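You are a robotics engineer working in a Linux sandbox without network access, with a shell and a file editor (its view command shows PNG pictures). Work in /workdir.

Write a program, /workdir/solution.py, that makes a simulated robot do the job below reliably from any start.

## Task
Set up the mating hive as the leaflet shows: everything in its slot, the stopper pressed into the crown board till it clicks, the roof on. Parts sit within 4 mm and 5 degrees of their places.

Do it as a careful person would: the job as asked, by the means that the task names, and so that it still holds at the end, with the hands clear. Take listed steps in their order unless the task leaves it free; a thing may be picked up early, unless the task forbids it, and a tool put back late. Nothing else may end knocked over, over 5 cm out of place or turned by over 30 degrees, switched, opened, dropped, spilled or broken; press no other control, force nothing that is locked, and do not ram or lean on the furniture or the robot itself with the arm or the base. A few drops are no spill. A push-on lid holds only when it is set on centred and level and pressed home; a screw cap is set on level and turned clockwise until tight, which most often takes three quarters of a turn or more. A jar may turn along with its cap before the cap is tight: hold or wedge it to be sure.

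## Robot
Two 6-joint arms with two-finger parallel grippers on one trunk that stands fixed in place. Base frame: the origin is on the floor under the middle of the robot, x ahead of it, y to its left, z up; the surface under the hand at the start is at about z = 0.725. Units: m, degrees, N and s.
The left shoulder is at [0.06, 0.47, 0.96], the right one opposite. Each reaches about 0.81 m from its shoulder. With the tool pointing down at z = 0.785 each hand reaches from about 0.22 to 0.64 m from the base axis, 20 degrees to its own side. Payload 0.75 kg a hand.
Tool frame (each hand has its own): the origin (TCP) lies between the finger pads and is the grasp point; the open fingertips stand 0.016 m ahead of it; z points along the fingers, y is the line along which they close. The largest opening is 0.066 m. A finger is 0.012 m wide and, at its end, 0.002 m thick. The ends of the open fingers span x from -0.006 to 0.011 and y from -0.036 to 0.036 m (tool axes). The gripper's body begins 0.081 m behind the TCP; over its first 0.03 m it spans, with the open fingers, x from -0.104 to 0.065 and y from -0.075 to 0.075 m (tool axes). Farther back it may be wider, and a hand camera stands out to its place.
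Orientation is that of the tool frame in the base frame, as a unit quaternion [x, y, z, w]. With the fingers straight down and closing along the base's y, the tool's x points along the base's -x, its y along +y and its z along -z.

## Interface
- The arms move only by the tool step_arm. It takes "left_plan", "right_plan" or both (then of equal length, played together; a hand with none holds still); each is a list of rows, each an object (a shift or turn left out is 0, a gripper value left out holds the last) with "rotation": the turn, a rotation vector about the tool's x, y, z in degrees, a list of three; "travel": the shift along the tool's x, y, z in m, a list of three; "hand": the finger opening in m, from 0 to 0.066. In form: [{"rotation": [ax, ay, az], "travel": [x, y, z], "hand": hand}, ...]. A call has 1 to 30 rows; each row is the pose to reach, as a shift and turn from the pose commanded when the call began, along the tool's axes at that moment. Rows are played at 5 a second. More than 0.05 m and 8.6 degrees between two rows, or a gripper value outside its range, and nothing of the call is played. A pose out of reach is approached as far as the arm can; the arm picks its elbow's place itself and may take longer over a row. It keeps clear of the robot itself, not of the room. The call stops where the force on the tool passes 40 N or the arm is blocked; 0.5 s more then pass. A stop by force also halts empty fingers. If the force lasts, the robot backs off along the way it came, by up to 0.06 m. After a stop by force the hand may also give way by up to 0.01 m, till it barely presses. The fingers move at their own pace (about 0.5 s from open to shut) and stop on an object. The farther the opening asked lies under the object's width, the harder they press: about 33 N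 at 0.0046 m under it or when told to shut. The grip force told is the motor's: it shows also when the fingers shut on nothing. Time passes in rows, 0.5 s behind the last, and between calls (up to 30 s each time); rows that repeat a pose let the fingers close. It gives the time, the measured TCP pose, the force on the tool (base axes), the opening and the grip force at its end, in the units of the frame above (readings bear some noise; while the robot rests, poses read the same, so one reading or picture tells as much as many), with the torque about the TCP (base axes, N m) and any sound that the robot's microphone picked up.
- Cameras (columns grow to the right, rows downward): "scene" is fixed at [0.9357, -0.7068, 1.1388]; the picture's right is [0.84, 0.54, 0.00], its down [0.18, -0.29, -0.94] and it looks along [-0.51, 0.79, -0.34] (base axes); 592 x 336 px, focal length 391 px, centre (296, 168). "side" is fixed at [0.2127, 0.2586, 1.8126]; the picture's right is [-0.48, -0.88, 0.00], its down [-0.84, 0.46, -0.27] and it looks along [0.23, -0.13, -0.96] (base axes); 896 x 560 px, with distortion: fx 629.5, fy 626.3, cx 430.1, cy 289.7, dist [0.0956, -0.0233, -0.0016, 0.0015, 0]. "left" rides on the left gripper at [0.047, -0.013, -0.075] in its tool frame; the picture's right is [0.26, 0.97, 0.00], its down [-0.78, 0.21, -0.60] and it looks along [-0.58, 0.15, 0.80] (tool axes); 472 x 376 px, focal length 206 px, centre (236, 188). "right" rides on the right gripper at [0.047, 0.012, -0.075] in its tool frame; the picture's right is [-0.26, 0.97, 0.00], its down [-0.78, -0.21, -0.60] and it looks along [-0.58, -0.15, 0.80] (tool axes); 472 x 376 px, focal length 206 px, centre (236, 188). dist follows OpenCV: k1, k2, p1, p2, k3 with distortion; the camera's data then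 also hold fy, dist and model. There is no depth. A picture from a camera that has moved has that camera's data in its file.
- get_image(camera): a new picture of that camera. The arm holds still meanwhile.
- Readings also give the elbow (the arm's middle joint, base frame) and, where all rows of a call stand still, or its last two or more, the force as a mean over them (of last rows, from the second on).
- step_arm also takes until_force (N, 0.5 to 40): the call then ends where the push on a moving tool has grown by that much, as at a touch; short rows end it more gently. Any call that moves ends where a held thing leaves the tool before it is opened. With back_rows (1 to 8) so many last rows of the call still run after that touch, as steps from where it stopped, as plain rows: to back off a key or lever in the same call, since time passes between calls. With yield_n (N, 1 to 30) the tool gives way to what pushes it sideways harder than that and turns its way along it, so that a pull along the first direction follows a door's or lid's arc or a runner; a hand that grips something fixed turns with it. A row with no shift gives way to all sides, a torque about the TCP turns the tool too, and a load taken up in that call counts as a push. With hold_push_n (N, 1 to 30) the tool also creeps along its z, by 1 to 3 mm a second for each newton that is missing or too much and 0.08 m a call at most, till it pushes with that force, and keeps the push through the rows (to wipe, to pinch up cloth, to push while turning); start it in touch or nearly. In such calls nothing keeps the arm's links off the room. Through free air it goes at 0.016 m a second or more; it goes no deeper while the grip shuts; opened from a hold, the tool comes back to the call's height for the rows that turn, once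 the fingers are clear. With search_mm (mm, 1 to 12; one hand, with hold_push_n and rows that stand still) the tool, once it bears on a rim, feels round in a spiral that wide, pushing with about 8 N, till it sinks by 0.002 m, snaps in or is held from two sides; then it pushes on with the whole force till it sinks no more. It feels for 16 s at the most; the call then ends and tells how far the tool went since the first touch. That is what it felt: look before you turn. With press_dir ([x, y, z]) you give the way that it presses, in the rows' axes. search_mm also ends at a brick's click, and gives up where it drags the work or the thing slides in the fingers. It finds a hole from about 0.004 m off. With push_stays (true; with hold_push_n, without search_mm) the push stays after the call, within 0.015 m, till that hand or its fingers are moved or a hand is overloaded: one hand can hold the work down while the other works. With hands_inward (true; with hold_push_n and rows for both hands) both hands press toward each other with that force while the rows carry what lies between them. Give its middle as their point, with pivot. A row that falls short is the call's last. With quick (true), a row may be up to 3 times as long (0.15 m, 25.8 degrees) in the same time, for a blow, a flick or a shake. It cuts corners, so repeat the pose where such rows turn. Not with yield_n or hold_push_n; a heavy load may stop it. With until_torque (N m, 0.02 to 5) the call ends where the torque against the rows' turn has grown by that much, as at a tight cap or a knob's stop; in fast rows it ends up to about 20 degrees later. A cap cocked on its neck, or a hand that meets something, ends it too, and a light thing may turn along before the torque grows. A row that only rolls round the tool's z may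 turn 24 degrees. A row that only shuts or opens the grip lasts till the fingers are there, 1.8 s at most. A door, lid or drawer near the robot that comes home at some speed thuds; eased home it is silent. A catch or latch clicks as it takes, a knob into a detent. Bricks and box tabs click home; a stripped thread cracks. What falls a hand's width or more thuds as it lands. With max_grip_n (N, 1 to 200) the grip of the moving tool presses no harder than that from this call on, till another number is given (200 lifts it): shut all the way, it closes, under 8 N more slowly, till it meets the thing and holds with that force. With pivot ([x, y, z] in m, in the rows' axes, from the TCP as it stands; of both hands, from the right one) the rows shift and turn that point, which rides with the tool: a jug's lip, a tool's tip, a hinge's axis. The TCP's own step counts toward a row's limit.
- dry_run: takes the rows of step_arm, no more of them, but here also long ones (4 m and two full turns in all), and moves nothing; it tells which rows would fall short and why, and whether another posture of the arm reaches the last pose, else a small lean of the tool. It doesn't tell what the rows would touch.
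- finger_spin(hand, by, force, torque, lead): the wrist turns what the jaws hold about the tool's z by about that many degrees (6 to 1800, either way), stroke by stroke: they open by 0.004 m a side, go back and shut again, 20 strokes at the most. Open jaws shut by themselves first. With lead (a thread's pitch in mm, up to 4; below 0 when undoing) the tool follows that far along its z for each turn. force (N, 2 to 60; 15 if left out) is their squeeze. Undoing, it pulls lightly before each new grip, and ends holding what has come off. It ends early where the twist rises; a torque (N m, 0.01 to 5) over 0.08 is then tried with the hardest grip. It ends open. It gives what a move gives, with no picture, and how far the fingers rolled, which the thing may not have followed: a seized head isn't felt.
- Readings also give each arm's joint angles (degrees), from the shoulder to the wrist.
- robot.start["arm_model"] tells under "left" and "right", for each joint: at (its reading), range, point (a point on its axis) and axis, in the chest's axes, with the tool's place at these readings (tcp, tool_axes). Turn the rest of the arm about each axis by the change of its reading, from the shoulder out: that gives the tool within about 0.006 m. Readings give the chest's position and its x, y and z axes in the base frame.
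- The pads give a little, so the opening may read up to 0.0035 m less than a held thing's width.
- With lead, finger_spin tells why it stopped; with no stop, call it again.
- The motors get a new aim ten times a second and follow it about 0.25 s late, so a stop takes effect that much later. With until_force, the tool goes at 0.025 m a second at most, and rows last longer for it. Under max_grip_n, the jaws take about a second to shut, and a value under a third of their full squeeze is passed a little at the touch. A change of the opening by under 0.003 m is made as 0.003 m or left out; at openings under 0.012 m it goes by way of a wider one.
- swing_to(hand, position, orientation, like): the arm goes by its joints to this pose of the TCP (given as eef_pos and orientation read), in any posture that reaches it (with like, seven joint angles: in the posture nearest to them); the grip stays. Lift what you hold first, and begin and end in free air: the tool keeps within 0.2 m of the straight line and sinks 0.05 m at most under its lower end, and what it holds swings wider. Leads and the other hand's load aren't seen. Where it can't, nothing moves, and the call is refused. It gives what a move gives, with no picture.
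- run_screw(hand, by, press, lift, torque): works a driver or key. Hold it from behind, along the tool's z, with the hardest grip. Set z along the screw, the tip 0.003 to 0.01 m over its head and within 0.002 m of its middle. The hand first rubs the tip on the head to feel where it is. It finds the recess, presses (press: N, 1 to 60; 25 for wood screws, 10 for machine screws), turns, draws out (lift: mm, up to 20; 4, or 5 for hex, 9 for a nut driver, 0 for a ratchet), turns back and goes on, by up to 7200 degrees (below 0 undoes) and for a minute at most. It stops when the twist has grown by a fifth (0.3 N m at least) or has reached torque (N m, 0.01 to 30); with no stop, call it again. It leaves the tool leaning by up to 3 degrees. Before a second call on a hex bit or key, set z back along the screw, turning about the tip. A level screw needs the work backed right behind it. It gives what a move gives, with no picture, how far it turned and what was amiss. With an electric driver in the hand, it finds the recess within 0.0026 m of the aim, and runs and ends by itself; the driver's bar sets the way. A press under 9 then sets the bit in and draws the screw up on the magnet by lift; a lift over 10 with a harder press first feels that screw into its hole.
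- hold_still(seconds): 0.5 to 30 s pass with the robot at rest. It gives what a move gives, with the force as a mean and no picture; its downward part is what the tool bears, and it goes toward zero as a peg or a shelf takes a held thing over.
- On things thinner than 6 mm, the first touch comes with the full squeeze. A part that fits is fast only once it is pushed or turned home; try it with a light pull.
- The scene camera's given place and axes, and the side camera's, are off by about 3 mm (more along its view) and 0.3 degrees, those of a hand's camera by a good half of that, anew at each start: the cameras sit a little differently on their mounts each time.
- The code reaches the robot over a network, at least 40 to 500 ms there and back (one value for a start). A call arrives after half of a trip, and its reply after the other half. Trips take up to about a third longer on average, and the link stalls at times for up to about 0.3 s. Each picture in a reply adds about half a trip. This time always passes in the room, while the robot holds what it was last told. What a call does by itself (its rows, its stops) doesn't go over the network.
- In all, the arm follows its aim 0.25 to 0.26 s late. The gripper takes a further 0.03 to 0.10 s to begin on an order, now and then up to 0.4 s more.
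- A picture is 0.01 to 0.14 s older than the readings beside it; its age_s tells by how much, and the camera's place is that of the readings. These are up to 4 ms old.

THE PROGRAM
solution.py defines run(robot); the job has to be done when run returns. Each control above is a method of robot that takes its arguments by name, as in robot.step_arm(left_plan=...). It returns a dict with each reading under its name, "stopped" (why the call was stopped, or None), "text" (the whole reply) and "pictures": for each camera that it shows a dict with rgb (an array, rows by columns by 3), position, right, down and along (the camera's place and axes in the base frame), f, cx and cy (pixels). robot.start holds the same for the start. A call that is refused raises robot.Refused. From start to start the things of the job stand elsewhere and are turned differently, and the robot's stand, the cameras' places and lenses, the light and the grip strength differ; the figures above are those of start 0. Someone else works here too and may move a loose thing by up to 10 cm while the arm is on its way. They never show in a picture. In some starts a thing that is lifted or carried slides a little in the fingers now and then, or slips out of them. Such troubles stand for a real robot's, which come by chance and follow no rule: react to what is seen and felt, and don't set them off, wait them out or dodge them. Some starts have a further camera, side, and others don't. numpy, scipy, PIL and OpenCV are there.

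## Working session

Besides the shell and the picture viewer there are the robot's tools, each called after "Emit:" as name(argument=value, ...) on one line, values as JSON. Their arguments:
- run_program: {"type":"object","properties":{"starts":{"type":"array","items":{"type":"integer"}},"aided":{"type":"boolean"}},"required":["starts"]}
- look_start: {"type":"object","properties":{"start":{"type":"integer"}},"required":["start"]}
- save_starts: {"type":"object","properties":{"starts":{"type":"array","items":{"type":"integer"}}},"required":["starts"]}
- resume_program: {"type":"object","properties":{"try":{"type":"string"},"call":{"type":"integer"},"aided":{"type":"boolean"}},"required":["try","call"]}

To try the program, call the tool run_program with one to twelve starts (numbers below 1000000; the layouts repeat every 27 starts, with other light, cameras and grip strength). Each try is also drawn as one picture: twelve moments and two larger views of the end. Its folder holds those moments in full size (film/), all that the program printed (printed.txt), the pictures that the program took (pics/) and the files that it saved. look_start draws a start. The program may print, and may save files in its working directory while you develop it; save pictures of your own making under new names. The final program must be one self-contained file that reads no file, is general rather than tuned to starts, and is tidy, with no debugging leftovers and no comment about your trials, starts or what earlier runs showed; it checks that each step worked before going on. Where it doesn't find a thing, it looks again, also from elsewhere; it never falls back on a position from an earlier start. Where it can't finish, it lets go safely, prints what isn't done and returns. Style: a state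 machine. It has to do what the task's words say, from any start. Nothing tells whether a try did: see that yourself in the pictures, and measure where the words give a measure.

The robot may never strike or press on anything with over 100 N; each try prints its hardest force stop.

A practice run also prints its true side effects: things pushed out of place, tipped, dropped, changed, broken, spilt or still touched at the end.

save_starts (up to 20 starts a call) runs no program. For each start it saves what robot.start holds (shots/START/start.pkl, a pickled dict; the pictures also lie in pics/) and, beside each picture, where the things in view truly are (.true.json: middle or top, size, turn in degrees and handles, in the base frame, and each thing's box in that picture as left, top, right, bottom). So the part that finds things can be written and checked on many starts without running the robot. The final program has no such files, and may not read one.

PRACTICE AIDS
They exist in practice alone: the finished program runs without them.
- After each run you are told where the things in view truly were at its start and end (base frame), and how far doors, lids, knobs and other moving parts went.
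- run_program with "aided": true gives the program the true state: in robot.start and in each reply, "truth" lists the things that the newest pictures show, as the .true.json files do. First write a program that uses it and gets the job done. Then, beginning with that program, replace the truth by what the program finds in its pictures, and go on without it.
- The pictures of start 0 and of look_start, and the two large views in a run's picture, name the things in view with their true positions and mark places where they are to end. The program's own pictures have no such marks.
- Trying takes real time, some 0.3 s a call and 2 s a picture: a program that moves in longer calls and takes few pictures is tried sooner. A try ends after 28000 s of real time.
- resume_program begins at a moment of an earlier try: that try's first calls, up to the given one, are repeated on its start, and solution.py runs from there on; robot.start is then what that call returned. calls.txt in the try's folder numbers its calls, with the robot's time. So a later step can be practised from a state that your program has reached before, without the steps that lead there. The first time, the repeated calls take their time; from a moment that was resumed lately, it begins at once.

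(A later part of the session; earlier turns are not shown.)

```bash
cd /workdir/dev; cat src/e_*.py src/f_*.py
```

```text
# ------------------------------------------------------------------ the arms

class Trouble(Exception):
    """A step did not work out."""


# Degrees by which each joint rests off its command: by weight (SAG) and, against its last
# motion, by friction (DRAG). Columns: constant, then per metre of lever of elbow, wrist, hand.
SAG = np.array([(0, 0, 0, 0), (0.164, 1.54, -0.06, 1.535), (-0.103, 0, 0.51, 1.2),
                (0, 0, 0, 6.04), (0.047, 0, 0, 1.77), (0, 0, 0, 0)])
DRAG = np.array([(0.15, 0, 0, 0), (0.052, 0.39, 0.06, 1.285), (0.27, 0, 0.07, 0.425),
                 (0.13, 0, 0, 0), (0.153, 0, 0, 0.43), (0.13, 0, 0, 0)])
HAND_MASS = 0.5
WIDE = 0.066
TIP = shift(3.5, 0, 16)
FINGERTIPS = np.array([(0, 0.03, 0.01), (0, -0.03, 0.01), (0, 0, -0.02)])


class Sight(Node):
    """A hand's camera as it stood at given joint readings."""

    def __init__(self, arm):
        self.arm, self.read, self.basis_of, self.cached = arm, arm.read, (None, None), None

    @property
    def world(self):
        arm = self.arm
        if self.basis_of[0] is not arm.error or self.basis_of[1] is not arm.camera.T:
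            self.basis_of = arm.error, arm.camera.T
            self.cached = links(arm.shoulder, self.read + arm.error)[-1] @ arm.camera.T
        return self.cached

    def sway(self, size):
        arm, M = self.arm, np.zeros((6, size))
        M[:, arm.slot] = adjoint(inv(arm.camera.T)) @ jacobian(arm.shoulder, self.read + arm.error)
        M[:, arm.camera.slot] = np.eye(6)
        return M


class Arm(Node):
    """An arm's tool frame. Its uncertain quantities are the errors of the joint readings."""

    def __init__(self, side, robot, belief, call):
        super().__init__(side)
        self.belief, self.call = belief, call
        self.mirror = 1 if side == "left" else -1
        self.signs = np.array([-self.mirror, 1, 1, -self.mirror, 1, -self.mirror])
        self.shoulder = np.array([0.06, 0.47 * self.mirror, 0.96])
        self.home = np.array([-15.0 * self.mirror, -15, 100, 0, 90, 0])
        self.error, self.read, self.way, self.bias = np.zeros(6), None, np.ones(6), np.zeros((2, 6))
        self.load, self.load_grip, self.mass, self.held_width, self.opening = None, None, 0, 0, WIDE
        belief.reset(self, np.diag(np.radians([1.2, 1.2, 1.2, 3, 2.2, 3])))
        self.sense(robot.start)
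        self.aim, self.aim_is_exact = self.T, False
        self.camera = Node(side + " camera", inv(self.T) @ camera_pose(robot.start["pictures"][side]), self)
        belief.reset(self.camera, spread(1.3, 1.3, 2.5, 0.2, 0.2, 0.2))

    @property
    def q(self):
        return self.read + self.error

    def state(self):
        return self.error

    def nudge(self, state, step):
        self.error = state + np.degrees(step)
        self.T = links(self.shoulder, self.q)[-1]

    def basis(self):
        return jacobian(self.shoulder, self.q)

    def sense(self, reply):
        """Takes the readings in; the tool's pose refines the rounded joint angles."""
        q = np.delete(reply[self.name + "_joint angles"], 2) * self.signs
        told = pose(reply[self.name + "_eef_pos"], Rotation.from_quat(reply[self.name + "_orientation"]).as_matrix())
        weight = 1 / np.array([5e-5] * 3 + [6e-4] * 3)
        A = np.vstack([jacobian(self.shoulder, q) * weight[:, None], np.eye(6) / 5e-4])
        off = np.r_[step_between(links(self.shoulder, q)[-1], told) * weight, np.zeros(6)]
        q = q + np.degrees(np.linalg.lstsq(A, off, rcond=None)[0])
        if self.read is not None:
            moved = np.abs(q - self.read)
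            self.belief.loosen(self, np.diag(np.radians(0.013 * np.sqrt(moved + moved.mean()))))
        self.read, self.width = q, reply[self.name + "_width"]
        self.force = np.array(reply[self.name + "_ft_force"])
        self.nudge(self.error, np.zeros(6))

    def hand(self):
        """The boxes of the gripper and of what it holds, in the tool frame."""
        boxes = gripper(self.width)
        return boxes + self.load.shape.solid.moved(self.load.T) if self.load else boxes

    def boxes(self, q=None):
        frames = links(self.shoulder, self.q if q is None else q)
        return gripper(self.width).moved(frames[6]) + FOREARM_BOX.moved(frames[2]) + UPPER_ARM_BOX.moved(frames[1])

    def droop(self, path, ways, push=0):
        """How far the joints will rest off their commands along a path, the fingertips pushing down with so many N."""
        frames = links(self.shoulder, path)
        origins, axes = frames[:, :6, :3, 3], (frames[:, :6, :3, :3] @ JOINT_AXES[:, :, None])[..., 0]

        def lever(frame, point):
            return (np.cross(apply(frames[:, frame], [point]) - origins, (0, 0, -1)) * axes).sum(2)

        hand = lever(6, (0, 0, -0.1)) - push / (9.81 * HAND_MASS) * lever(6, TIP[:3, 3])
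        if self.load:
            hand += self.mass / HAND_MASS * lever(6, apply(self.load.T, self.load.shape.middle))
        levers = np.stack([lever(2, (0, 0, 0)), lever(4, (0, 0, 0)), hand], 2)
        drag = DRAG[:, 0] + np.abs((levers * DRAG[:, 1:]).sum(2))
        return SAG[:, 0] + (levers * SAG[:, 1:]).sum(2) - ways * drag + np.where(ways > 0, *self.bias)

    def follow(self, path, learn=0.0, push=0):
        """Plays joint angles, one set a row, making up for sag and friction."""
        ways, turning = [], self.q
        for q in path:
            onward = (q - turning) * self.way
            self.way = np.where(onward < -0.02, -self.way, self.way)
            turning = np.where((onward > 0) | (onward < -0.02), q, turning)
            ways.append(self.way)
        path, ways = np.vstack([self.q, path, path[-1]]), np.array([ways[0], *ways, ways[-1]])
        reply = self.play(links(self.shoulder, path - self.error - self.droop(path, ways, push))[:, -1])
        miss = np.clip(self.q - path[-1], -1.5, 1.5)
        self.bias += learn * miss * np.minimum(0.5 + np.abs(miss), 1) * np.where([self.way > 0, self.way < 0], 1, 0.5)
        return reply

    def play(self, poses):
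        rows = []
        for A, B in zip([self.aim, *poses], poses):
            step = step_between(A, B)
            n = int(max(np.linalg.norm(step[:3]) / 0.046, np.linalg.norm(step[3:]) / 0.14)) + 1
            rows += [A @ step_pose(step * (k + 1) / n) for k in range(n)]
        for chunk in np.array_split(rows, math.ceil(len(rows) / 28)):
            steps = [step_between(self.aim, T) for T in chunk]
            plan = [{"travel": s[:3].tolist(), "rotation": np.degrees(s[3:]).tolist()} for s in steps]
            reply = self.call("step_arm", **{self.name + "_plan": plan})
            self.aim = chunk[-1]
            if reply["stopped"]:
                self.lose_aim()
                raise Trouble(f"the {self.name} arm was stopped: {reply['stopped']}")
        return reply

    def bear_down(self, T, push):
        """With the tool held up near a pose, makes the fingertips push straight down."""
        q = joints_for(self.shoulder, T[None])
        goal = links(self.shoulder, q - self.error - self.droop(q, 0 * q, push))[0, -1]
        self.play(self.aim @ step_poses(np.outer((0.3, 0.6, 0.85, 1, 1, 1), step_between(self.aim, goal))))

    def lose_aim(self):
        """After a stop the commanded pose can only be guessed."""
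        self.aim_is_exact = False
        self.aim = links(self.shoulder, self.read - self.droop(self.q[None], 0 * self.way[None])[0])[-1]

    def travel(self, chain):
        """Goes by straight lines in joint space through free air."""
        if not self.aim_is_exact:
            q = self.read - self.droop(self.q[None], 0 * self.way[None])[0]
            T = links(self.shoulder, q)[-1]
            self.call("swing_to", hand=self.name, position=T[:3, 3].tolist(),
                      orientation=Rotation.from_matrix(T[:3, :3]).as_quat().tolist(),
                      like=np.insert(q * self.signs, 2, 0).tolist())
            self.aim, self.aim_is_exact = T, True
        path = []
        for a, b in zip(chain, chain[1:]):
            n = int(np.abs((b - a) / (3.5, 3.5, 5, 7, 6, 9)).max()) + 3
            path += list(a + (b - a) * (1 - np.cos(np.linspace(0.6, math.pi, n)))[:, None] / 2)
        self.follow(np.array(path), learn=0.3)

    def glide(self, goal, pace=0.012, learn=0.5, push=0):
        """Moves the tool along a straight line, easing off at the end."""
        step = step_between(self.T, goal)
        n = int(max(np.linalg.norm(step[:3]) / pace, np.linalg.norm(step[3:]) / 0.08) + 2.5)
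        share = 1 - (1 - np.arange(1, n + 1) / n) ** 1.7
        poses = self.T @ step_poses(step * share[:, None])
        if leeway(self.shoulder, poses).min() < min(-2, leeway(self.shoulder, self.T) - 1):
            raise Trouble(f"the {self.name} arm cannot reach there")
        return self.follow(joints_for(self.shoulder, poses), learn, push)

    def miss(self, goal, points=FINGERTIPS):
        """How far the worst of some points on the tool is off its goal; height counts little."""
        return np.linalg.norm((apply(self.T, points) - apply(goal, points)) * (1, 1, 0.35), axis=1).max()

    def settle(self, goal, within=0.8 * MM, points=FINGERTIPS):
        for _ in range(4):
            if self.miss(goal, points) > within:
                self.glide(goal)

    def grip(self, opening):
        if abs(opening - self.opening) > MM:
            self.opening = opening
            self.call("step_arm", **{self.name + "_plan": [{"hand": float(opening)}] * 3})

    def open(self):
        self.grip(WIDE)

    def hold(self, thing, grip):
        self.load, self.load_grip, self.mass, self.held_width = thing, grip, thing.mass, self.width

    def has_lost_load(self):
        return self.load is not None and self.width < 0.4 * self.held_width

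    def picture(self, other):
        picture = Picture(self.call("get_image", camera=self.name)["pictures"][self.name], Sight(self))
        picture.cover(apply(self.T, finger_hulls(self.width)), 3)
        picture.cover(apply(other.T, finger_hulls(other.width)), 3)
        picture.cover(other.boxes().corners()[-6:], 2)
        return picture


# ------------------------------------------------------------------ grips and places

Grip = namedtuple("Grip", "T width opening cost final")
RELEASE = 5 * MM
PAD = shift(3, 0, 6)
BACK_OFF = 40
HALF_TURN = (EYE, rz(180))
SEEN = 0.24
QUARTERS, FAN = (0, 90, 180, 270), range(-45, 46, 15)
X, Y, Z = np.eye(3)


def pinches(point, across, width, slack, tilts=range(-60, 61, 10), cost=0.0, final=True, toward=(0, 0, -1)):
    """Grips that pinch a point (mm) across a direction, each tilted about that direction."""
    return [Grip(pose(np.array(point) * MM, np.c_[np.cross(y, toward), y, toward]) @ ry(tilt) @ inv(PAD),
                 width * MM, (width + slack) * MM, cost + (tilt / 45) ** 2, final)
            for y in (unit(across), -unit(across)) for tilt in tilts]


def grip_gaps(grips, at, room, leaving=False, far=0.008):
    """The least gap to the room of the gripper on its way into, or out of, each grip of a thing at a pose."""
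    poses = np.array([g.T for g in grips])
    openings = np.array([g.width + RELEASE - 2 * MM if leaving else g.opening for g in grips])
    way = np.array([shift(z=-back) for back in (0, BACK_OFF / 2, BACK_OFF)])
    gaps = np.zeros(len(grips))
    for opening in set(openings):
        same = openings == opening
        gaps[same] = gripper(opening).gaps(at @ poses[same, None] @ way, room, far).reshape(-1, len(way)).min(1)
    return gaps


class Thing(Node):
    """A thing on the table. turns: poses of it with much the same outline. rests: the ways it lies, the usual one first.
    tumbles: it may have fallen, and lie anyhow. known: its pose holds now. seen: its pose tells where to look."""

    def __init__(self, name, shape, turns=(EYE,), rests=(EYE,), grips=(), mass=0.0, tumbles=False):
        super().__init__(name)
        self.shape, self.turns, self.rests, self.mass, self.tumbles = shape, turns, rests, mass, tumbles
        self.known = self.seen = False
        self.grips = [g for g, gap in zip(grips, grip_gaps(grips, EYE, shape.solid)) if gap > 0.2 * MM] if grips else []

    def boxes(self):
        return self.shape.solid.moved(self.world)

    def centre(self):
        return apply(self.world, self.shape.middle)

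    def doubt(self, size=1.0):
        """How the thing may have moved: in the fingers, in its slot, or about on the table."""
        if isinstance(self.parent, Arm):
            return self.at_pads(spread(1.5, 0.1, 1.5, 0.1, 2.5, 0.1)) * size
        about = adjoint(pose(self.shape.middle, self.T[:3, :3].T))
        if self.parent is not None:
            return about @ spread(1, 1, 0.6, 0.5, 0.5, 0.6) * size
        return about @ (spread(2, 2, 0, 0, 0, 1.5) if self.lies_flat() else spread(1.5, 1.5, 1, 1.2, 1.2, 1.5)) * size

    def least_share(self):
        """The share of its edges that has to show. Cork hardly stands out against the crown board."""
        if self.parent is None:
            return SEEN
        return 0 if self.shape is STOPPER else SEEN / 2 if isinstance(self.parent, Arm) else SEEN

    def at_pads(self, doubt):
        return adjoint(inv(self.T) @ PAD) @ doubt

    def lies_flat(self):
        level = any(self.T[2, :3] @ rest[2, :3] > 0.9999 for rest in self.rests)
        return level and self.shape is not SLIDE and abs(apply(self.T, self.shape.hull)[:, 2].min() - TABLE) < 0.3 * MM


class Part(Thing):
    """A thing that goes into the hive. goals: its right poses there. stops: where it is lined up
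    on its way in, as shifts from the goal along the hive's axes. stands: it may be laid on the table."""

    def __init__(self, name, shape, place, alike, stops, stands=True, **more):
        super().__init__(name, shape, **more)
        self.stands = stands
        self.goals = [shift(*place) @ T for T in alike]
        self.stops = [shift(*stop) for stop in stops]
        self.placed = False
        showing = apply(self.goals[0], shape.hull)[:, 2] > 0.095
        self.marks = shape.hull[showing] if showing.any() else shape.hull

    def off(self, T, goal):
        """How far the corners that show in the hive are from their places."""
        if self.shape is STOPPER:
            return apply(T, self.shape.middle[None]) - apply(goal, self.shape.middle[None])
        return apply(T, self.marks) - apply(goal, self.marks)


def above(*heights):
    return [(0, 0, h) for h in heights]


def turns_about(shape, *turns):
    return [pose(shape.middle) @ T @ pose(-shape.middle) for T in turns]


def make_slide():
    middle = shift(0, 1.7, 28)
    turns = [middle @ ry(a) @ rz(b) @ inv(middle) for a in QUARTERS for b in (0, 180)]
    grips = pinches((0, -11, 48), X, 16, 11, range(-30, 31, 10), toward=unit((0, 1, -1)))
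    for height, skew, roll in product((18, 28, 38, 48), (0, -11, 11, -22, 22), (0, -12, 12)):
        R = (ry(skew) @ rz(roll))[:3, :3]
        cost = ((height - 33) / 15) ** 2 + (skew / 12) ** 2 + (roll / 9) ** 2
        width = (50 + 0.2 * abs(skew)) / R[0, 0]
        grips += pinches((0, 2.5, height), R @ X, width, 66 - width, range(-84, 85, 12), cost, False, toward=R @ -Y)
    for (y, z, length, lean), x in product(((1.7, 28, 56, 0), (-2.1, 30.6, 60, 26)), (0, -5, 5, -14, 14)):
        R = rx(lean)[:3, :3]
        grips += pinches((x, y, z), R @ Z, length, 66 - length, range(-56, 57, 8), 3 + lean / 10 + abs(x) / 10, False, toward=R @ -Y)
    return Part("entrance slide", SLIDE, (PORCH, -70.4, 12), [EYE],
                [(0, -25, 60), (0, -4, 37), *above(35, 28.5, 0)],
                turns=turns, rests=(rx(64), rx(-90)), grips=grips, mass=0.015, tumbles=True)


def rim_pinches(thickness, slack, side):
    """Grips on the faces of a plate: at its top to seat it, and all round to pass it on."""
    grips = [g for y in (-20, 0, 20) for g in pinches((0, y, 85), X, thickness, slack, cost=abs(y) / 30)]
    for sign, (y, z, rise) in product((-1, 1), ((side, 82, -1), (side, 60, -1), (side, 40, 0), (side - 10, 12, 1), (10, 12, 9))):
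        grips += pinches((0, sign * y, z), X, thickness, slack, FAN, 1 + (z < 50), False, toward=unit((0, -sign, rise)))
    return grips


def make_excluder():
    return Part("queen excluder", EXCLUDER, (46, 0, 12), HALF_TURN, above(125, 109, 102.5, 96.5, 0), stands=False,
                grips=rim_pinches(4, 18, 47), mass=0.03, rests=(ry(90),), turns=turns_about(EXCLUDER, EYE, rx(90)))


def make_feeder():
    grips = pinches((0, 0, 85), Y, 8, 24) + pinches((0, 0, 90), Y, 8, 24, cost=0.5)
    for y, z in ((-1, 0), (1, 0), (0, -1)):
        grips += pinches((0, 30 * y, 48 + 30 * z), X, 49, 17, FAN, 2, False, toward=(0, -y, -z))
    return Part("fondant feeder", FEEDER, (79.5, 0, 12), HALF_TURN, above(125, 109, 102.5, 96.5, 91, 84.5, 0), grips=grips,
                mass=0.15, rests=(EYE, ry(90), rx(90)), turns=turns_about(FEEDER, *map(rx, QUARTERS)))


def make_frames():
    grips = rim_pinches(18, 14, 44)
    for face, end, (x, y) in product((-1, 1), (-1, 1), ((4, 57.5), (6.5, 57))):
        grips += pinches((x * face, y * end, 83.5), Z, 9, 16, range(-48, 49, 12), x / 2, False, toward=-face * X)
    return [Part(f"comb frame {k + 1}", FRAME, (x, 0, 23), HALF_TURN, above(112, 19, 12.5, 6.5, 0), stands=False, grips=grips,
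                 mass=0.04, rests=(EYE, ry(90)), turns=turns_about(FRAME, *map(rx, QUARTERS)))
            for k, x in enumerate(np.take(FRAME_SLOTS, (2, 3, 1, 0)))]


def make_crown():
    grips = [g for x in (-1, 1) for g in pinches((51 * x, 0, 18), Y, 17, 20) + pinches((67.5 * x, 0, 18), X, 55, 11, cost=1)]
    for x, y in ((-1, 0), (1, 0), (0, -1), (0, 1)):
        grips += pinches((105 * x, 45 * y + 35 * x, 3), Z, 6, 18, FAN, 3, False, toward=(-x, -y, 0))
    return Part("crown board", CROWN, (0, 0, 112), HALF_TURN, above(35, 9, 0), grips=grips, mass=0.09)


def make_stopper():
    around, grips = [rz(a) for a in range(0, 360, 30)], []
    for T in around[:6]:
        grips += pinches((0, 0, 19), T[:3, 0], 26, 20, FAN)
        grips += pinches((0, 0, 5), T[:3, 0], 24, 22, range(-90, 91, 30), 2, False, toward=Z)
    return Part("stopper", STOPPER, (0, 0, 112), around, above(35, 10, 2), grips=grips, mass=0.005,
                rests=(EYE, rx(85.3), rx(180)), turns=turns_about(STOPPER, EYE, rx(180)))


def make_parts():
    """The parts in the leaflet's order."""
    roof = Part("hive roof", ROOF, (0, 0, 104), HALF_TURN, above(51, 19, 0), grips=pinches((0, 0, 58), Y, 20, 20), mass=0.2)
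    return [make_slide(), make_excluder(), make_feeder(), *make_frames(), make_crown(), make_stopper(), roof]


def make_hive():
    places = [((x, y, 80), Y) for x in (0, -80, 80) for y in (-59, 59)] + [((x, 0, 80), X) for x in (-112, 112)]
    walls = [g for p, across in places for g in pinches(p, across, 14, 20, FAN, abs(p[0]) / 80, False)]
    return Thing("mating hive", HIVE, HALF_TURN, grips=walls, mass=0.25)
```

```bash
cd /workdir/dev; cat src/g_*.py
```

```text
# ------------------------------------------------------------------ planning

Plan = namedtuple("Plan", "cost arm grip push", defaults=(None, None))
Push = namedtuple("Push", "heading weight ready first last")
RISE = 100
ANYTHING = Boxes.of([(0, 1000, -700, 700, 700, 870)])
FAR_SIDE = Boxes.of([(800, 1000, -1000, 1000, 700, 1050)])


def strain(arm, poses, limit=4):
    """A cost for coming near the arm's limits at any of the poses along the third axis from the end."""
    least = leeway(arm.shoulder, poses).min(-1)
    return np.where(least < limit, np.inf, (np.maximum(20 - least, 0) / 10) ** 2)


def squeeze(gaps):
    """A cost for narrow gaps."""
    return np.where(gaps < 0.8 * MM, np.inf, (np.maximum(0.007 - gaps, 0) / 0.004) ** 2)


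def between(a, b, degrees=4.0):
    """Joint angles from just after a to b."""
    n = int(np.abs(b - a).max() / degrees) + 1
    return a + (b - a) * np.linspace(0, 1, n + 1)[1:, None]


def sliding(A, B):
    """Poses on the table from just after A to B."""
    angle, way = step_between(A, B)[5], (B - A)[:3, 3]
    n = int(max(abs(angle) / 0.05, np.linalg.norm(way) / 0.008)) + 1
    shares = np.arange(1, n + 1)[:, None] / n
    return list(step_poses(np.c_[A[:3, 3] + shares * way, (math.atan2(A[1, 0], A[0, 0]) + shares * angle) * Z]))


class Planner:
    def __init__(self, arms, hive, things, rng):
        self.arms, self.hive, self.things, self.rng = arms, hive, things, rng
        self.searching, self.shunned, self.tried, self.ground = True, Counter(), [], None

    def other(self, arm):
        return self.arms[arm is self.arms[0]]

    def room(self, *without, table=True):
        """The boxes of the furniture and of all known things but those that ride on the given ones."""
        room = TRUNK + FAR_SIDE + TABLE_TOP if table else TRUNK + FAR_SIDE
        if self.searching:
            room += ANYTHING
        for thing in self.things:
            if thing.known and not any(thing.rides_on(w) for w in without):
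                room += thing.boxes()
        return room

    def route(self, arm, goal):
        """Joint angles that lead to the goal clear of everything, or None."""
        room, hand = self.room(arm) + self.other(arm).boxes(), arm.hand()

        def measure(path):
            frames = links(arm.shoulder, path)
            return np.minimum(hand.gaps(frames[:, 6], room), FOREARM_BOX.gaps(frames[:, 2], room)), frames[:, 6]

        end_gaps, ends = measure(np.array([arm.q, goal]))
        if end_gaps[1] < 0.002:
            return None

        def free(a, b):
            gaps, poses = measure(between(a, b, 1.5))
            away = np.linalg.norm(poses[:, None, :3, 3] - ends[:, :3, 3], axis=2)
            return np.all(gaps >= np.minimum((end_gaps - 0.003 + 8 * margin * away).min(1), margin))

        vias = np.array([pose(unit((arm.shoulder - T[:3, 3]) * (1, 1, 0)) * inward + Z * up) @ T
                         for T in ends for up in (0.05, 0.11, 0.18) for inward in (0, 0.07)])
        nodes = np.vstack([arm.q, goal, arm.home, joints_for(arm.shoulder, vias)[leeway(arm.shoulder, vias) > 0]])
        for margin in (0.03, 0.03, 0.02, 0.012):
            chain = shortest_chain(nodes, free)
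            if chain:
                return [nodes[k] for k in chain]
            more = nodes[self.rng.integers(len(nodes), size=60)] + self.rng.normal(size=(60, 6)) * (15, 12, 15, 20, 15, 30)
            more = np.clip(more, JOINT_LOW, JOINT_HIGH)
            nodes = np.vstack([nodes, more[measure(more)[0] > 0.035][:15]])
        return None

    def lookouts(self, arm, focus, room, distances, tilts, more=()):
        """Tool poses in free air from which the camera looks at a point."""
        ways = np.array([rz(a) @ ry(tilt) @ DOWN for a in range(0, 360, 15) for tilt in tilts])
        offsets = np.array([shift(z=-d) @ rz(roll) @ rx(-20) for d in distances for roll in range(0, 360, 45)])
        tools = (pose(focus) @ ways[:, None] @ offsets @ inv(arm.camera.T)).reshape(-1, 4, 4)
        tools = np.array([*more, *self.rng.permutation(tools[leeway(arm.shoulder, tools) > 8])[:500]]).reshape(-1, 4, 4)
        forearms = links(arm.shoulder, joints_for(arm.shoulder, tools))[:, 2]
        return tools[np.minimum(gripper(WIDE).gaps(tools, room), FOREARM_BOX.gaps(forearms, room)) > 0.035][:200]

    def fresh_view(self, focus, pictures):
        """An empty hand and its pose for looking at a point from near, and from elsewhere than in the pictures."""
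        options = []
        for arm in (arm for arm in self.arms if not arm.load):
            room = self.room() + self.other(arm).boxes() if self.other(arm).load else self.room()
            for tool in self.lookouts(arm, focus, room, (250, 300, 360, 440), (10, 20, 30, 40)):
                eye = (tool @ arm.camera.T)[:3, 3]
                apart = min([0.16] + [np.linalg.norm(eye - p.camera.world[:3, 3]) for p in pictures])
                hidden = room.hide(eye[None], focus + CORNERS[1::2] * (0.04, 0.04, 0.01)).mean()
                effort = np.abs(joints_for(arm.shoulder, tool) - arm.q).max() / 4000
                options.append((np.linalg.norm(eye - focus) / 2 - apart + hidden / 4 + effort, arm, tool))
        return min(options, key=lambda option: option[0])[1:] if options else (None, None)

    def viewpoint(self, arm, targets, focus, room):
        """The tool pose from which the camera best measures the targets, given as (shape, pose)."""
        tools = self.lookouts(arm, focus, room, (160, 210, 270, 350), (12, 27, 42, 57), [arm.T])
        if not len(tools):
            return None
        q = joints_for(arm.shoulder, tools)
        cost = 0.15 * (np.abs(q - arm.q).max(1) > 1) + 0.002 * np.abs(q - arm.q).max(1)
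        for shape, T in targets:
            near = np.argsort(np.linalg.norm(apply(T, shape.points) - focus, axis=1) * self.rng.uniform(0.3, 1, len(shape.points)))
            some = self.rng.permutation(near[:max(70, len(near) // 2)])[:70]
            points, along = apply(T, shape.points[some]), shape.ways[some] @ T[:3, :3].T
            cost += [self.vagueness(arm, tool, points, along, focus, room) for tool in tools]
        return tools[np.argmin(cost)]

    @staticmethod
    def vagueness(arm, tool, points, along, focus, room):
        """The logarithm of the error left after seeing these edge points from a tool pose."""
        camera = tool @ arm.camera.T
        local, eye = apply(inv(camera), points), camera[:3, 3]
        seen = (np.abs(local[:, :2]) < local[:, 2:] * (1.05, 0.82)).all(1)
        seen &= ~room.hide(eye[None], points) & ~OPEN_FINGERS.hide(arm.camera.T[None, :3, 3], apply(inv(tool), points))
        ray = points[seen] - eye
        normal = np.cross(unit(ray), along[seen]) / np.linalg.norm(ray, axis=1, keepdims=True)
        J = np.c_[normal, np.cross(points[seen] - focus, normal) / 0.06]
        return 0.5 * math.log(np.trace(np.linalg.inv(J.T @ J + 0.5 * np.eye(6))))

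    def pick_costs(self, thing, grips, rise=RISE):
        """For each arm and grip, the cost of taking the thing from where it is."""
        if isinstance(thing.parent, Arm):
            return np.where([[arm.load is thing and g is arm.load_grip for g in grips] for arm in self.arms], 0, np.inf)
        poses = thing.world @ np.array([g.T for g in grips])
        way = np.stack([poses, poses @ shift(z=-BACK_OFF), shift(z=rise) @ poses], 1)
        cost = np.array([strain(arm, way) for arm in self.arms]) + [g.cost for g in grips]
        for tool in self.tried:
            apart = inv(tool) @ poses
            cost += 1.5 * (apart[:, 1, 1] * apart[:, 2, 2]) ** 30 * (np.linalg.norm(apart[:, :3, 3], axis=1) < 0.025)
        within = np.flatnonzero(np.isfinite(cost).any(0))
        room = sum((t.boxes() for t in self.things if t.parent is thing), self.room(thing))
        if len(within):
            cost[:, within] += squeeze(grip_gaps([grips[k] for k in within], thing.world, room))
        return cost

    def place_costs(self, part, hives, room=None):
        """For each hive pose, arm, goal and grip, the cost of seating the part."""
        final = np.flatnonzero([g.final for g in part.grips])
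        grips = [part.grips[k] for k in final]
        poses = np.array(part.goals)[:, None] @ np.array([g.T for g in grips])
        way = hives[:, None, None, None] @ np.stack([poses, poses @ shift(z=-BACK_OFF), part.stops[0] @ poses], 2)
        room = HIVE.solid if room is None else HIVE.solid + room.moved(inv(hives[0]))
        cost = np.array([squeeze(grip_gaps(grips, goal, room, True) + 0.002) for goal in part.goals])
        out = np.full((len(hives), 2, len(part.goals), len(part.grips)), np.inf, np.float32)
        out[..., final] = np.stack([strain(arm, way) + cost for arm in self.arms], 1)
        return out

    def plan(self, part):
        """The cheapest way to get a part seated: directly, by the other hand, after laying it down anew, or after a push."""
        pick = self.pick_costs(part, part.grips)
        place = self.place_costs(part, self.hive.world[None], self.room(part, self.hive))[0].min(1)
        cost = np.minimum(pick + place, pick + ASIDE_COST + place.min() if part.stands else np.inf)
        for k in np.argsort(pick + [4 * g.final for g in part.grips], axis=None)[:16]:
            a, g = np.unravel_index(k, pick.shape)
            if pick[a, g] + HANDOVER_COST + place[1 - a].min() < cost.min():
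                passing = self.handover(self.arms[a], part, part.grips[g], place[1 - a])
                cost[a, g] = min(cost[a, g], pick[a, g] + HANDOVER_COST + passing[0])
        a, g = np.unravel_index(cost.argmin(), cost.shape)
        plans = [Plan(cost[a, g], self.arms[a], part.grips[g])]
        least = PUSH_COST + place.min() + self.shunned[part]
        if is_pushable(part) and cost[a, g] > least + 2:
            pushing = self.pushes(part)[0]
            plans.append(pushing._replace(cost=least + pushing.cost))
        return min(plans, key=lambda plan: plan.cost)

    def pushes(self, part):
        """Plans, the best first, for pushing a light part with the fingertips to where it is easier to take."""
        room, around, others = self.room(), self.room(part), self.room(part, table=False)
        start, hand, plans = part.T, gripper(0), [Plan(np.inf, None)]
        grips = [g for g, gap in zip(part.grips, grip_gaps(part.grips, laid_down(part), TABLE_TOP)) if gap > MM]
        for heading, length in product(range(0, 360, 15), (0.03, 0.06, 0.09)) if grips else ():
            way = rz(heading)[:3, 0]
            shifts = np.array([pose(way * d) for d in np.linspace(0, length, 5)])
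            gaps = part.shape.solid.gaps(shifts @ start, others, 0.05)
            if gaps[1:].min() < min(gaps[0], 0.012) or not self.on_table(part.shape, shifts[-1:] @ start, 0.02)[0]:
                continue
            part.T = shifts[-1] @ laid_down(part)
            far = min(np.linalg.norm((part.centre() - arm.shoulder)[:2]) for arm in self.arms)
            cost = min(self.pick_costs(part, grips[::len(grips) // 100 + 1]).min(), 8 + 40 * max(far - 0.5, 0))
            cost += 30 * (0.05 - gaps[-1]) + 10 * length + self.shunned[heading]
            part.T, best = start, Plan(plans[0].cost + 4, None)
            for (tip, lead, weight, extra), arm in product(touches(part, way), self.arms):
                tools = pose(tip) @ LEANS[:, None]
                poses = np.concatenate([pose(lead) @ tools @ shift(z=-BACK_OFF), pose(lead) @ tools, shifts @ tools], 1)
                costs = cost + extra + strain(arm, poses) / 2 + 1 + LEANS[:, 2, 2]
                k = np.argsort(costs)[:min(60, (costs < best.cost).sum())]
                if len(k):
                    ahead, behind = hand.gaps(poses[k, :2], room, 0.008), hand.gaps(poses[k, 2:], around, 0.008)
                    clear = np.hstack([ahead.reshape(len(k), -1), behind.reshape(len(k), -1)]).min(1)
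                    costs = costs[k] + squeeze(clear + 0.002 * (clear > 0.002))
                    if costs.min() < best.cost:
                        best = Plan(costs.min(), arm, push=Push(heading, weight, *poses[k[costs.argmin()], (1, 2, -1)]))
            if best.push:
                plans = sorted(plans + [best], key=lambda plan: plan.cost)
        return plans

    def handover(self, giver, part, held, place):
        """The cost, the other hand's grip and the part's pose for passing a held part on."""
        cost = place + [g.cost for g in part.grips]
        for g in np.argsort(cost)[:min(40, np.isfinite(cost).sum())]:
            if both_fit(held, part.grips[g]):
                meeting = self.meeting(giver, held.T, part.grips[g].T)
                if meeting is not None:
                    return cost[g], part.grips[g], meeting
        return np.inf, None, None

    def goal_for(self, arm, part, width):
        """The goal at which the arm can seat the part as it holds it now, or None."""
        grip, room = Grip(inv(part.T), width, WIDE, 0, True), self.room(part, self.hive).moved(inv(self.hive.world)) + HIVE.solid
        tools = np.array(part.goals) @ grip.T
        way = self.hive.world @ np.stack([tools, tools @ shift(z=-BACK_OFF), part.stops[0] @ tools], 1)
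        cost = strain(arm, way, -1) + [squeeze(grip_gaps([grip], goal, room, True)[0] + 0.005) for goal in part.goals]
        return part.goals[cost.argmin()] if np.isfinite(cost.min()) else None

    def aside(self, arm, part, width):
        """A free spot to lay the held part on, from which it is cheap to take it again, or None."""
        held, room, rest = part.T, self.room(part), part.rests[0] if part.stands else EYE
        rest = pose(-Z * apply(rest, part.shape.hull)[:, 2].min()) @ rest
        spots = step_poses(self.rng.uniform((0.3, -0.52, TABLE, 0, 0, -math.pi), (0.58, 0.52, TABLE, 0, 0, math.pi), (2500, 6))) @ rest
        spots = spots[self.on_table(part.shape, spots, 0.01)]
        tools = spots @ inv(held)
        cost = strain(arm, np.stack([tools, tools @ shift(z=-BACK_OFF), shift(z=60) @ tools], 1))
        spots, tools, cost = (x[np.isfinite(cost)] for x in (spots, tools, cost))
        cost += squeeze(gripper(min(width + 2 * RELEASE, WIDE)).gaps(tools, room, 0.008) + 0.002)
        gaps = part.shape.solid.gaps(spots, self.room(part, table=False), 0.09)
        cost += np.where(gaps < 0.02, np.inf, (0.09 - gaps) * 30)
        options = []
        for k in np.argsort(cost)[:min(60, np.isfinite(cost).sum()):4]:
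            part.parent, part.T = None, spots[k]
            options.append((cost[k] + self.plan(part).cost, k))
        part.parent, part.T = arm, held
        return spots[min(options)[1]] if options else None

    def meeting(self, giver, held, taken):
        """A pose of a part in the air at which both arms reach their grips on it, or None."""
        taker, room = self.other(giver), self.room(giver)
        poses = step_poses(np.c_[np.random.default_rng(0).uniform((0.3, -0.06, 0.93), (0.46, 0.06, 1.08), (3000, 3)), np.zeros((3000, 3))])
        poses[:, :3, :3] = Rotation.random(3000, random_state=0).as_matrix()
        back = np.array([EYE, shift(z=-2 * BACK_OFF)])
        least = np.minimum(leeway(giver.shoulder, poses[:, None] @ held @ back), leeway(taker.shoulder, poses[:, None] @ taken @ back)).min(1)
        for k in np.argsort(-least)[:min(20, (least > 10).sum())]:
            one, two = (arm.boxes(joints_for(arm.shoulder, poses[k] @ T)) for arm, T in ((giver, held), (taker, taken)))
            elbows = Boxes(one.poses[-2:], one.halves[-2:]), Boxes(two.poses[-2:], two.halves[-2:])
            if min(one.gaps(EYE, room + elbows[1]), two.gaps(EYE, room + elbows[0])) > 0.035:
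                return poses[k]
        return None

    def on_table(self, shape, poses, overhang):
        """Whether the shape, at each pose, keeps to the part of the table that the things were found on."""
        corners = apply(poses, shape.hull)[..., :2]
        return np.all((corners > self.ground.min(0) - overhang) & (corners < self.ground.max(0) + overhang), (1, 2))

    def drag(self, goal, vias):
        """The cheapest way to slide the hive to a pose: cost, arm, grip and the hive's poses."""
        hive, room = self.hive, self.room(self.hive)
        start, poses, others = hive.world, np.array([g.T for g in hive.grips]), self.room(self.hive, table=False)
        ends = self.pick_costs(hive, hive.grips, 0) + squeeze(grip_gaps(hive.grips, goal, room))
        ends += [strain(arm, goal @ poses[:, None] @ shift(z=-2 * BACK_OFF)[None]) + (np.inf if arm.load else 0) for arm in self.arms]
        options = []
        for via in (start, *vias) if np.isfinite(ends.min()) else ():
            way = np.array([*sliding(start, via), *sliding(via, goal)])
            if len(options) < 12 and is_free(way, others):
                cost = ends + [strain(arm, way @ poses[:, None]) for arm in self.arms] + len(way) / 25
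                options += [(cost[a, g], a, g, way) for a, g in zip(*np.nonzero(np.isfinite(cost)))]
        for cost, a, g, way in sorted(options, key=lambda option: option[0]):
            arm, grip = self.arms[a], hive.grips[g]
            steady = np.abs(np.diff(joints_for(arm.shoulder, way @ grip.T), axis=0)).max() < 45
            if steady and gripper(grip.width).gaps(way @ grip.T, room).min() > 0.008:
                return cost, arm, grip, way
        return np.inf, None, None, None

    def effort(self, parts, bound=np.inf):
        """The cost of seating the parts in turn, with the hive where it is thought to be."""
        total = 0
        for part in parts:
            total += min(self.plan(part).cost, 5 * HOPELESS if part is parts[0] else HOPELESS)
            part.known = False
            if total > bound:
                break
        for part in parts:
            part.known = True
        return total

    def station(self, parts):
        """A better place for the hive to take the parts, as drag gives it, or None."""
        hive, start, room = self.hive, self.hive.T, self.room(self.hive, table=False)
        least, choice = self.effort(parts) - MOVING_COST, None
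        spots = step_poses(self.rng.uniform((0.28, -0.25, TABLE, 0, 0, -math.pi), (0.55, 0.25, TABLE, 0, 0, math.pi), (12000, 6)))
        spots = spots[self.on_table(HIVE, spots, 0.03)]
        spots = spots[HIVE_BLOCK.gaps(spots, room, 0.02) > 0.014][:900]
        vias = [T for T in sorted(spots, key=lambda T: len(sliding(start, T)))[:200:4] if is_free(sliding(start, T), room)]
        guess = np.linalg.norm(spots[:, :3, 3] - start[:3, 3], axis=1) * 4
        hive.known = False
        for part in parts:
            cap = 5 * HOPELESS if part is parts[0] else HOPELESS
            if part.shape is not STOPPER:
                guess += np.minimum(self.rough_costs(part, spots, part is parts[0]), cap)
            part.known = False
        for thing in (hive, *parts):
            thing.known = True
        tried = []
        for k in np.argsort(guess):
            if guess[k] > least or len(tried) >= (14 if least < 5 * HOPELESS else 40):
                break
            if any(np.abs(apply(spots[k], HIVE.hull) - apply(T, HIVE.hull)).max() < 0.025 for T in tried):
                continue
            drag = self.drag(spots[k], vias)
            if drag[0] < least:
                tried.append(spots[k])
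                hive.T = spots[k]
                cost = drag[0] + self.effort(parts, least - drag[0])
                hive.T = start
                if cost < least:
                    least, choice = cost, drag
        return choice

    def rough_costs(self, part, spots, thorough):
        """A quick guess at the cost of a part for each of many poses of the hive."""
        pick = self.pick_costs(part, part.grips)
        final = np.flatnonzero([g.final for g in part.grips])
        place = self.place_costs(part, spots).min(2)
        taken = np.tile(pick.min(1), (len(spots), 1))
        for a, costs in enumerate(pick if thorough else ()):
            taken[:, a] = np.inf
            for g in np.argsort(costs)[:40:4]:
                hand = gripper(part.grips[g].opening).moved(part.world @ part.grips[g].T)
                taken[:, a] = np.minimum(taken[:, a], costs[g] + squeeze(HIVE_BLOCK.gaps(spots, hand, 0.01)))
        direct = (pick[:, final] + place[:, :, final]).min((1, 2))
        passed = (taken + place.min(2)[:, ::-1]).min(1) + HANDOVER_COST
        detour = taken.min(1) + ASIDE_COST if part.stands else np.inf
        for cost, _, _, push in self.pushes(part)[:-1][:20] if thorough and is_pushable(part) and pick.min() > 2 else ():
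            swept = part.boxes().moved(push.last @ inv(push.first))
            for T in (push.ready @ shift(z=-BACK_OFF), push.ready, push.last):
                swept += gripper(0).moved(T)
            detour = np.minimum(detour, PUSH_COST + cost + squeeze(HIVE_BLOCK.gaps(spots, swept, 0.01)))
        return np.min([direct, passed, detour + place.min((1, 2))], 0)


HANDOVER_COST, PUSH_COST, ASIDE_COST, MOVING_COST, HOPELESS = 6, 16, 13, 3, 14
LEANS = np.array([rz(a) @ ry(tilt) @ DOWN @ rz(roll) @ inv(TIP) for tilt in (0, 15, 30, 40, 46, 51)
                  for a in range(0, 360, 15 if tilt else 360) for roll in range(0, 360, 30)])
LEANS = LEANS[gripper(0).gaps(pose(Z * (TABLE + 0.006)) @ LEANS, TABLE_TOP) > 0.002]
HIVE_BLOCK = Boxes.of([(-119, 119, -66, 66, 0, 118), (PORCH - 36, PORCH + 36, -88, -66, 0, 44)])
OPEN_FINGERS = Boxes(gripper(WIDE).poses[:-len(PALM.poses)], gripper(WIDE).halves[:-len(PALM.poses)])


def is_free(way, room):
    """Whether the hive keeps clear along a way, or at least comes no nearer to things than it is."""
    gaps = HIVE_BLOCK.gaps(np.array(way), room, 0.01)
    return gaps.min() > min(0.008, max(gaps[0] - 0.001, 0.002))


def is_pushable(part):
    """Whether a part lies low on the table, so that a push won't tip it over."""
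    return part.parent is None and apply(part.T, part.shape.hull)[:, 2].max() < TABLE + 0.065 and part.mass < 0.05


def touches(part, way):
    """Where the fingertips can move a part a given way, from behind or by bearing on its top:
    the point, the shift from there to where they come down, the force to bear with and a cost."""
    hull, centre = apply(part.T, part.shape.hull), part.centre()
    rear = centre - way * ((centre - hull) @ way).max()
    for height in (0.006, 0.016):
        if hull[:, 2].max() > TABLE + height - 0.003:
            yield np.r_[rear[:2], TABLE + height], -0.014 * way, 0, 100 * (height - 0.006)
    depth, _, normal = cast([part], centre + Z / 10, -Z[None])
    if normal[0] @ unit(Z - 0.5 * way) > 0.82 and depth[0] < 1 and np.abs(laid_down(part) - part.T).max() < 0.12:
        yield centre + Z * (0.1 - depth[0]), 0.009 * Z, 5, 1.5


def laid_down(thing):
    """The nearest pose in which a thing rests on the table."""
    rest = max(thing.rests, key=lambda R: R[2, :3] @ thing.world[2, :3])
    flat = thing.world[:3, :3] @ rest[:3, :3].T
    T = rz(math.degrees(math.atan2(flat[1, 0] - flat[0, 1], flat[0, 0] + flat[1, 1]))) @ rest
    T[:3, 3] = thing.centre() - apply(T, thing.shape.middle)
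    T[2, 3] += TABLE - apply(T, thing.shape.hull)[:, 2].min()
    return T


def both_fit(one, two):
    """Whether one hand can come into its grip, and the other leave its own, without their touching."""
    return all(grip_gaps([a], EYE, gripper(b.width).moved(b.T))[0] > 0.002 for a, b in ((one, two), (two, one)))


def shortest_chain(nodes, free):
    """The shortest way from the first node to the second along free edges, which are tried lazily."""
    length = np.linalg.norm((nodes[:, None] - nodes) * (1, 1, 1, 0.4, 0.5, 0.2), axis=2) + 5
    tried = set()
    while True:
        cost, before = dijkstra(length, indices=0, return_predecessors=True)
        if np.isinf(cost[1]):
            return None
        chain = [1]
        while chain[0]:
            chain.insert(0, before[chain[0]])
        for a, b in zip(chain, chain[1:]):
            if (a, b) not in tried and not free(nodes[a], nodes[b]):
                length[a, b] = length[b, a] = np.inf
                break
            tried.add((a, b))
        else:
            return chain
```

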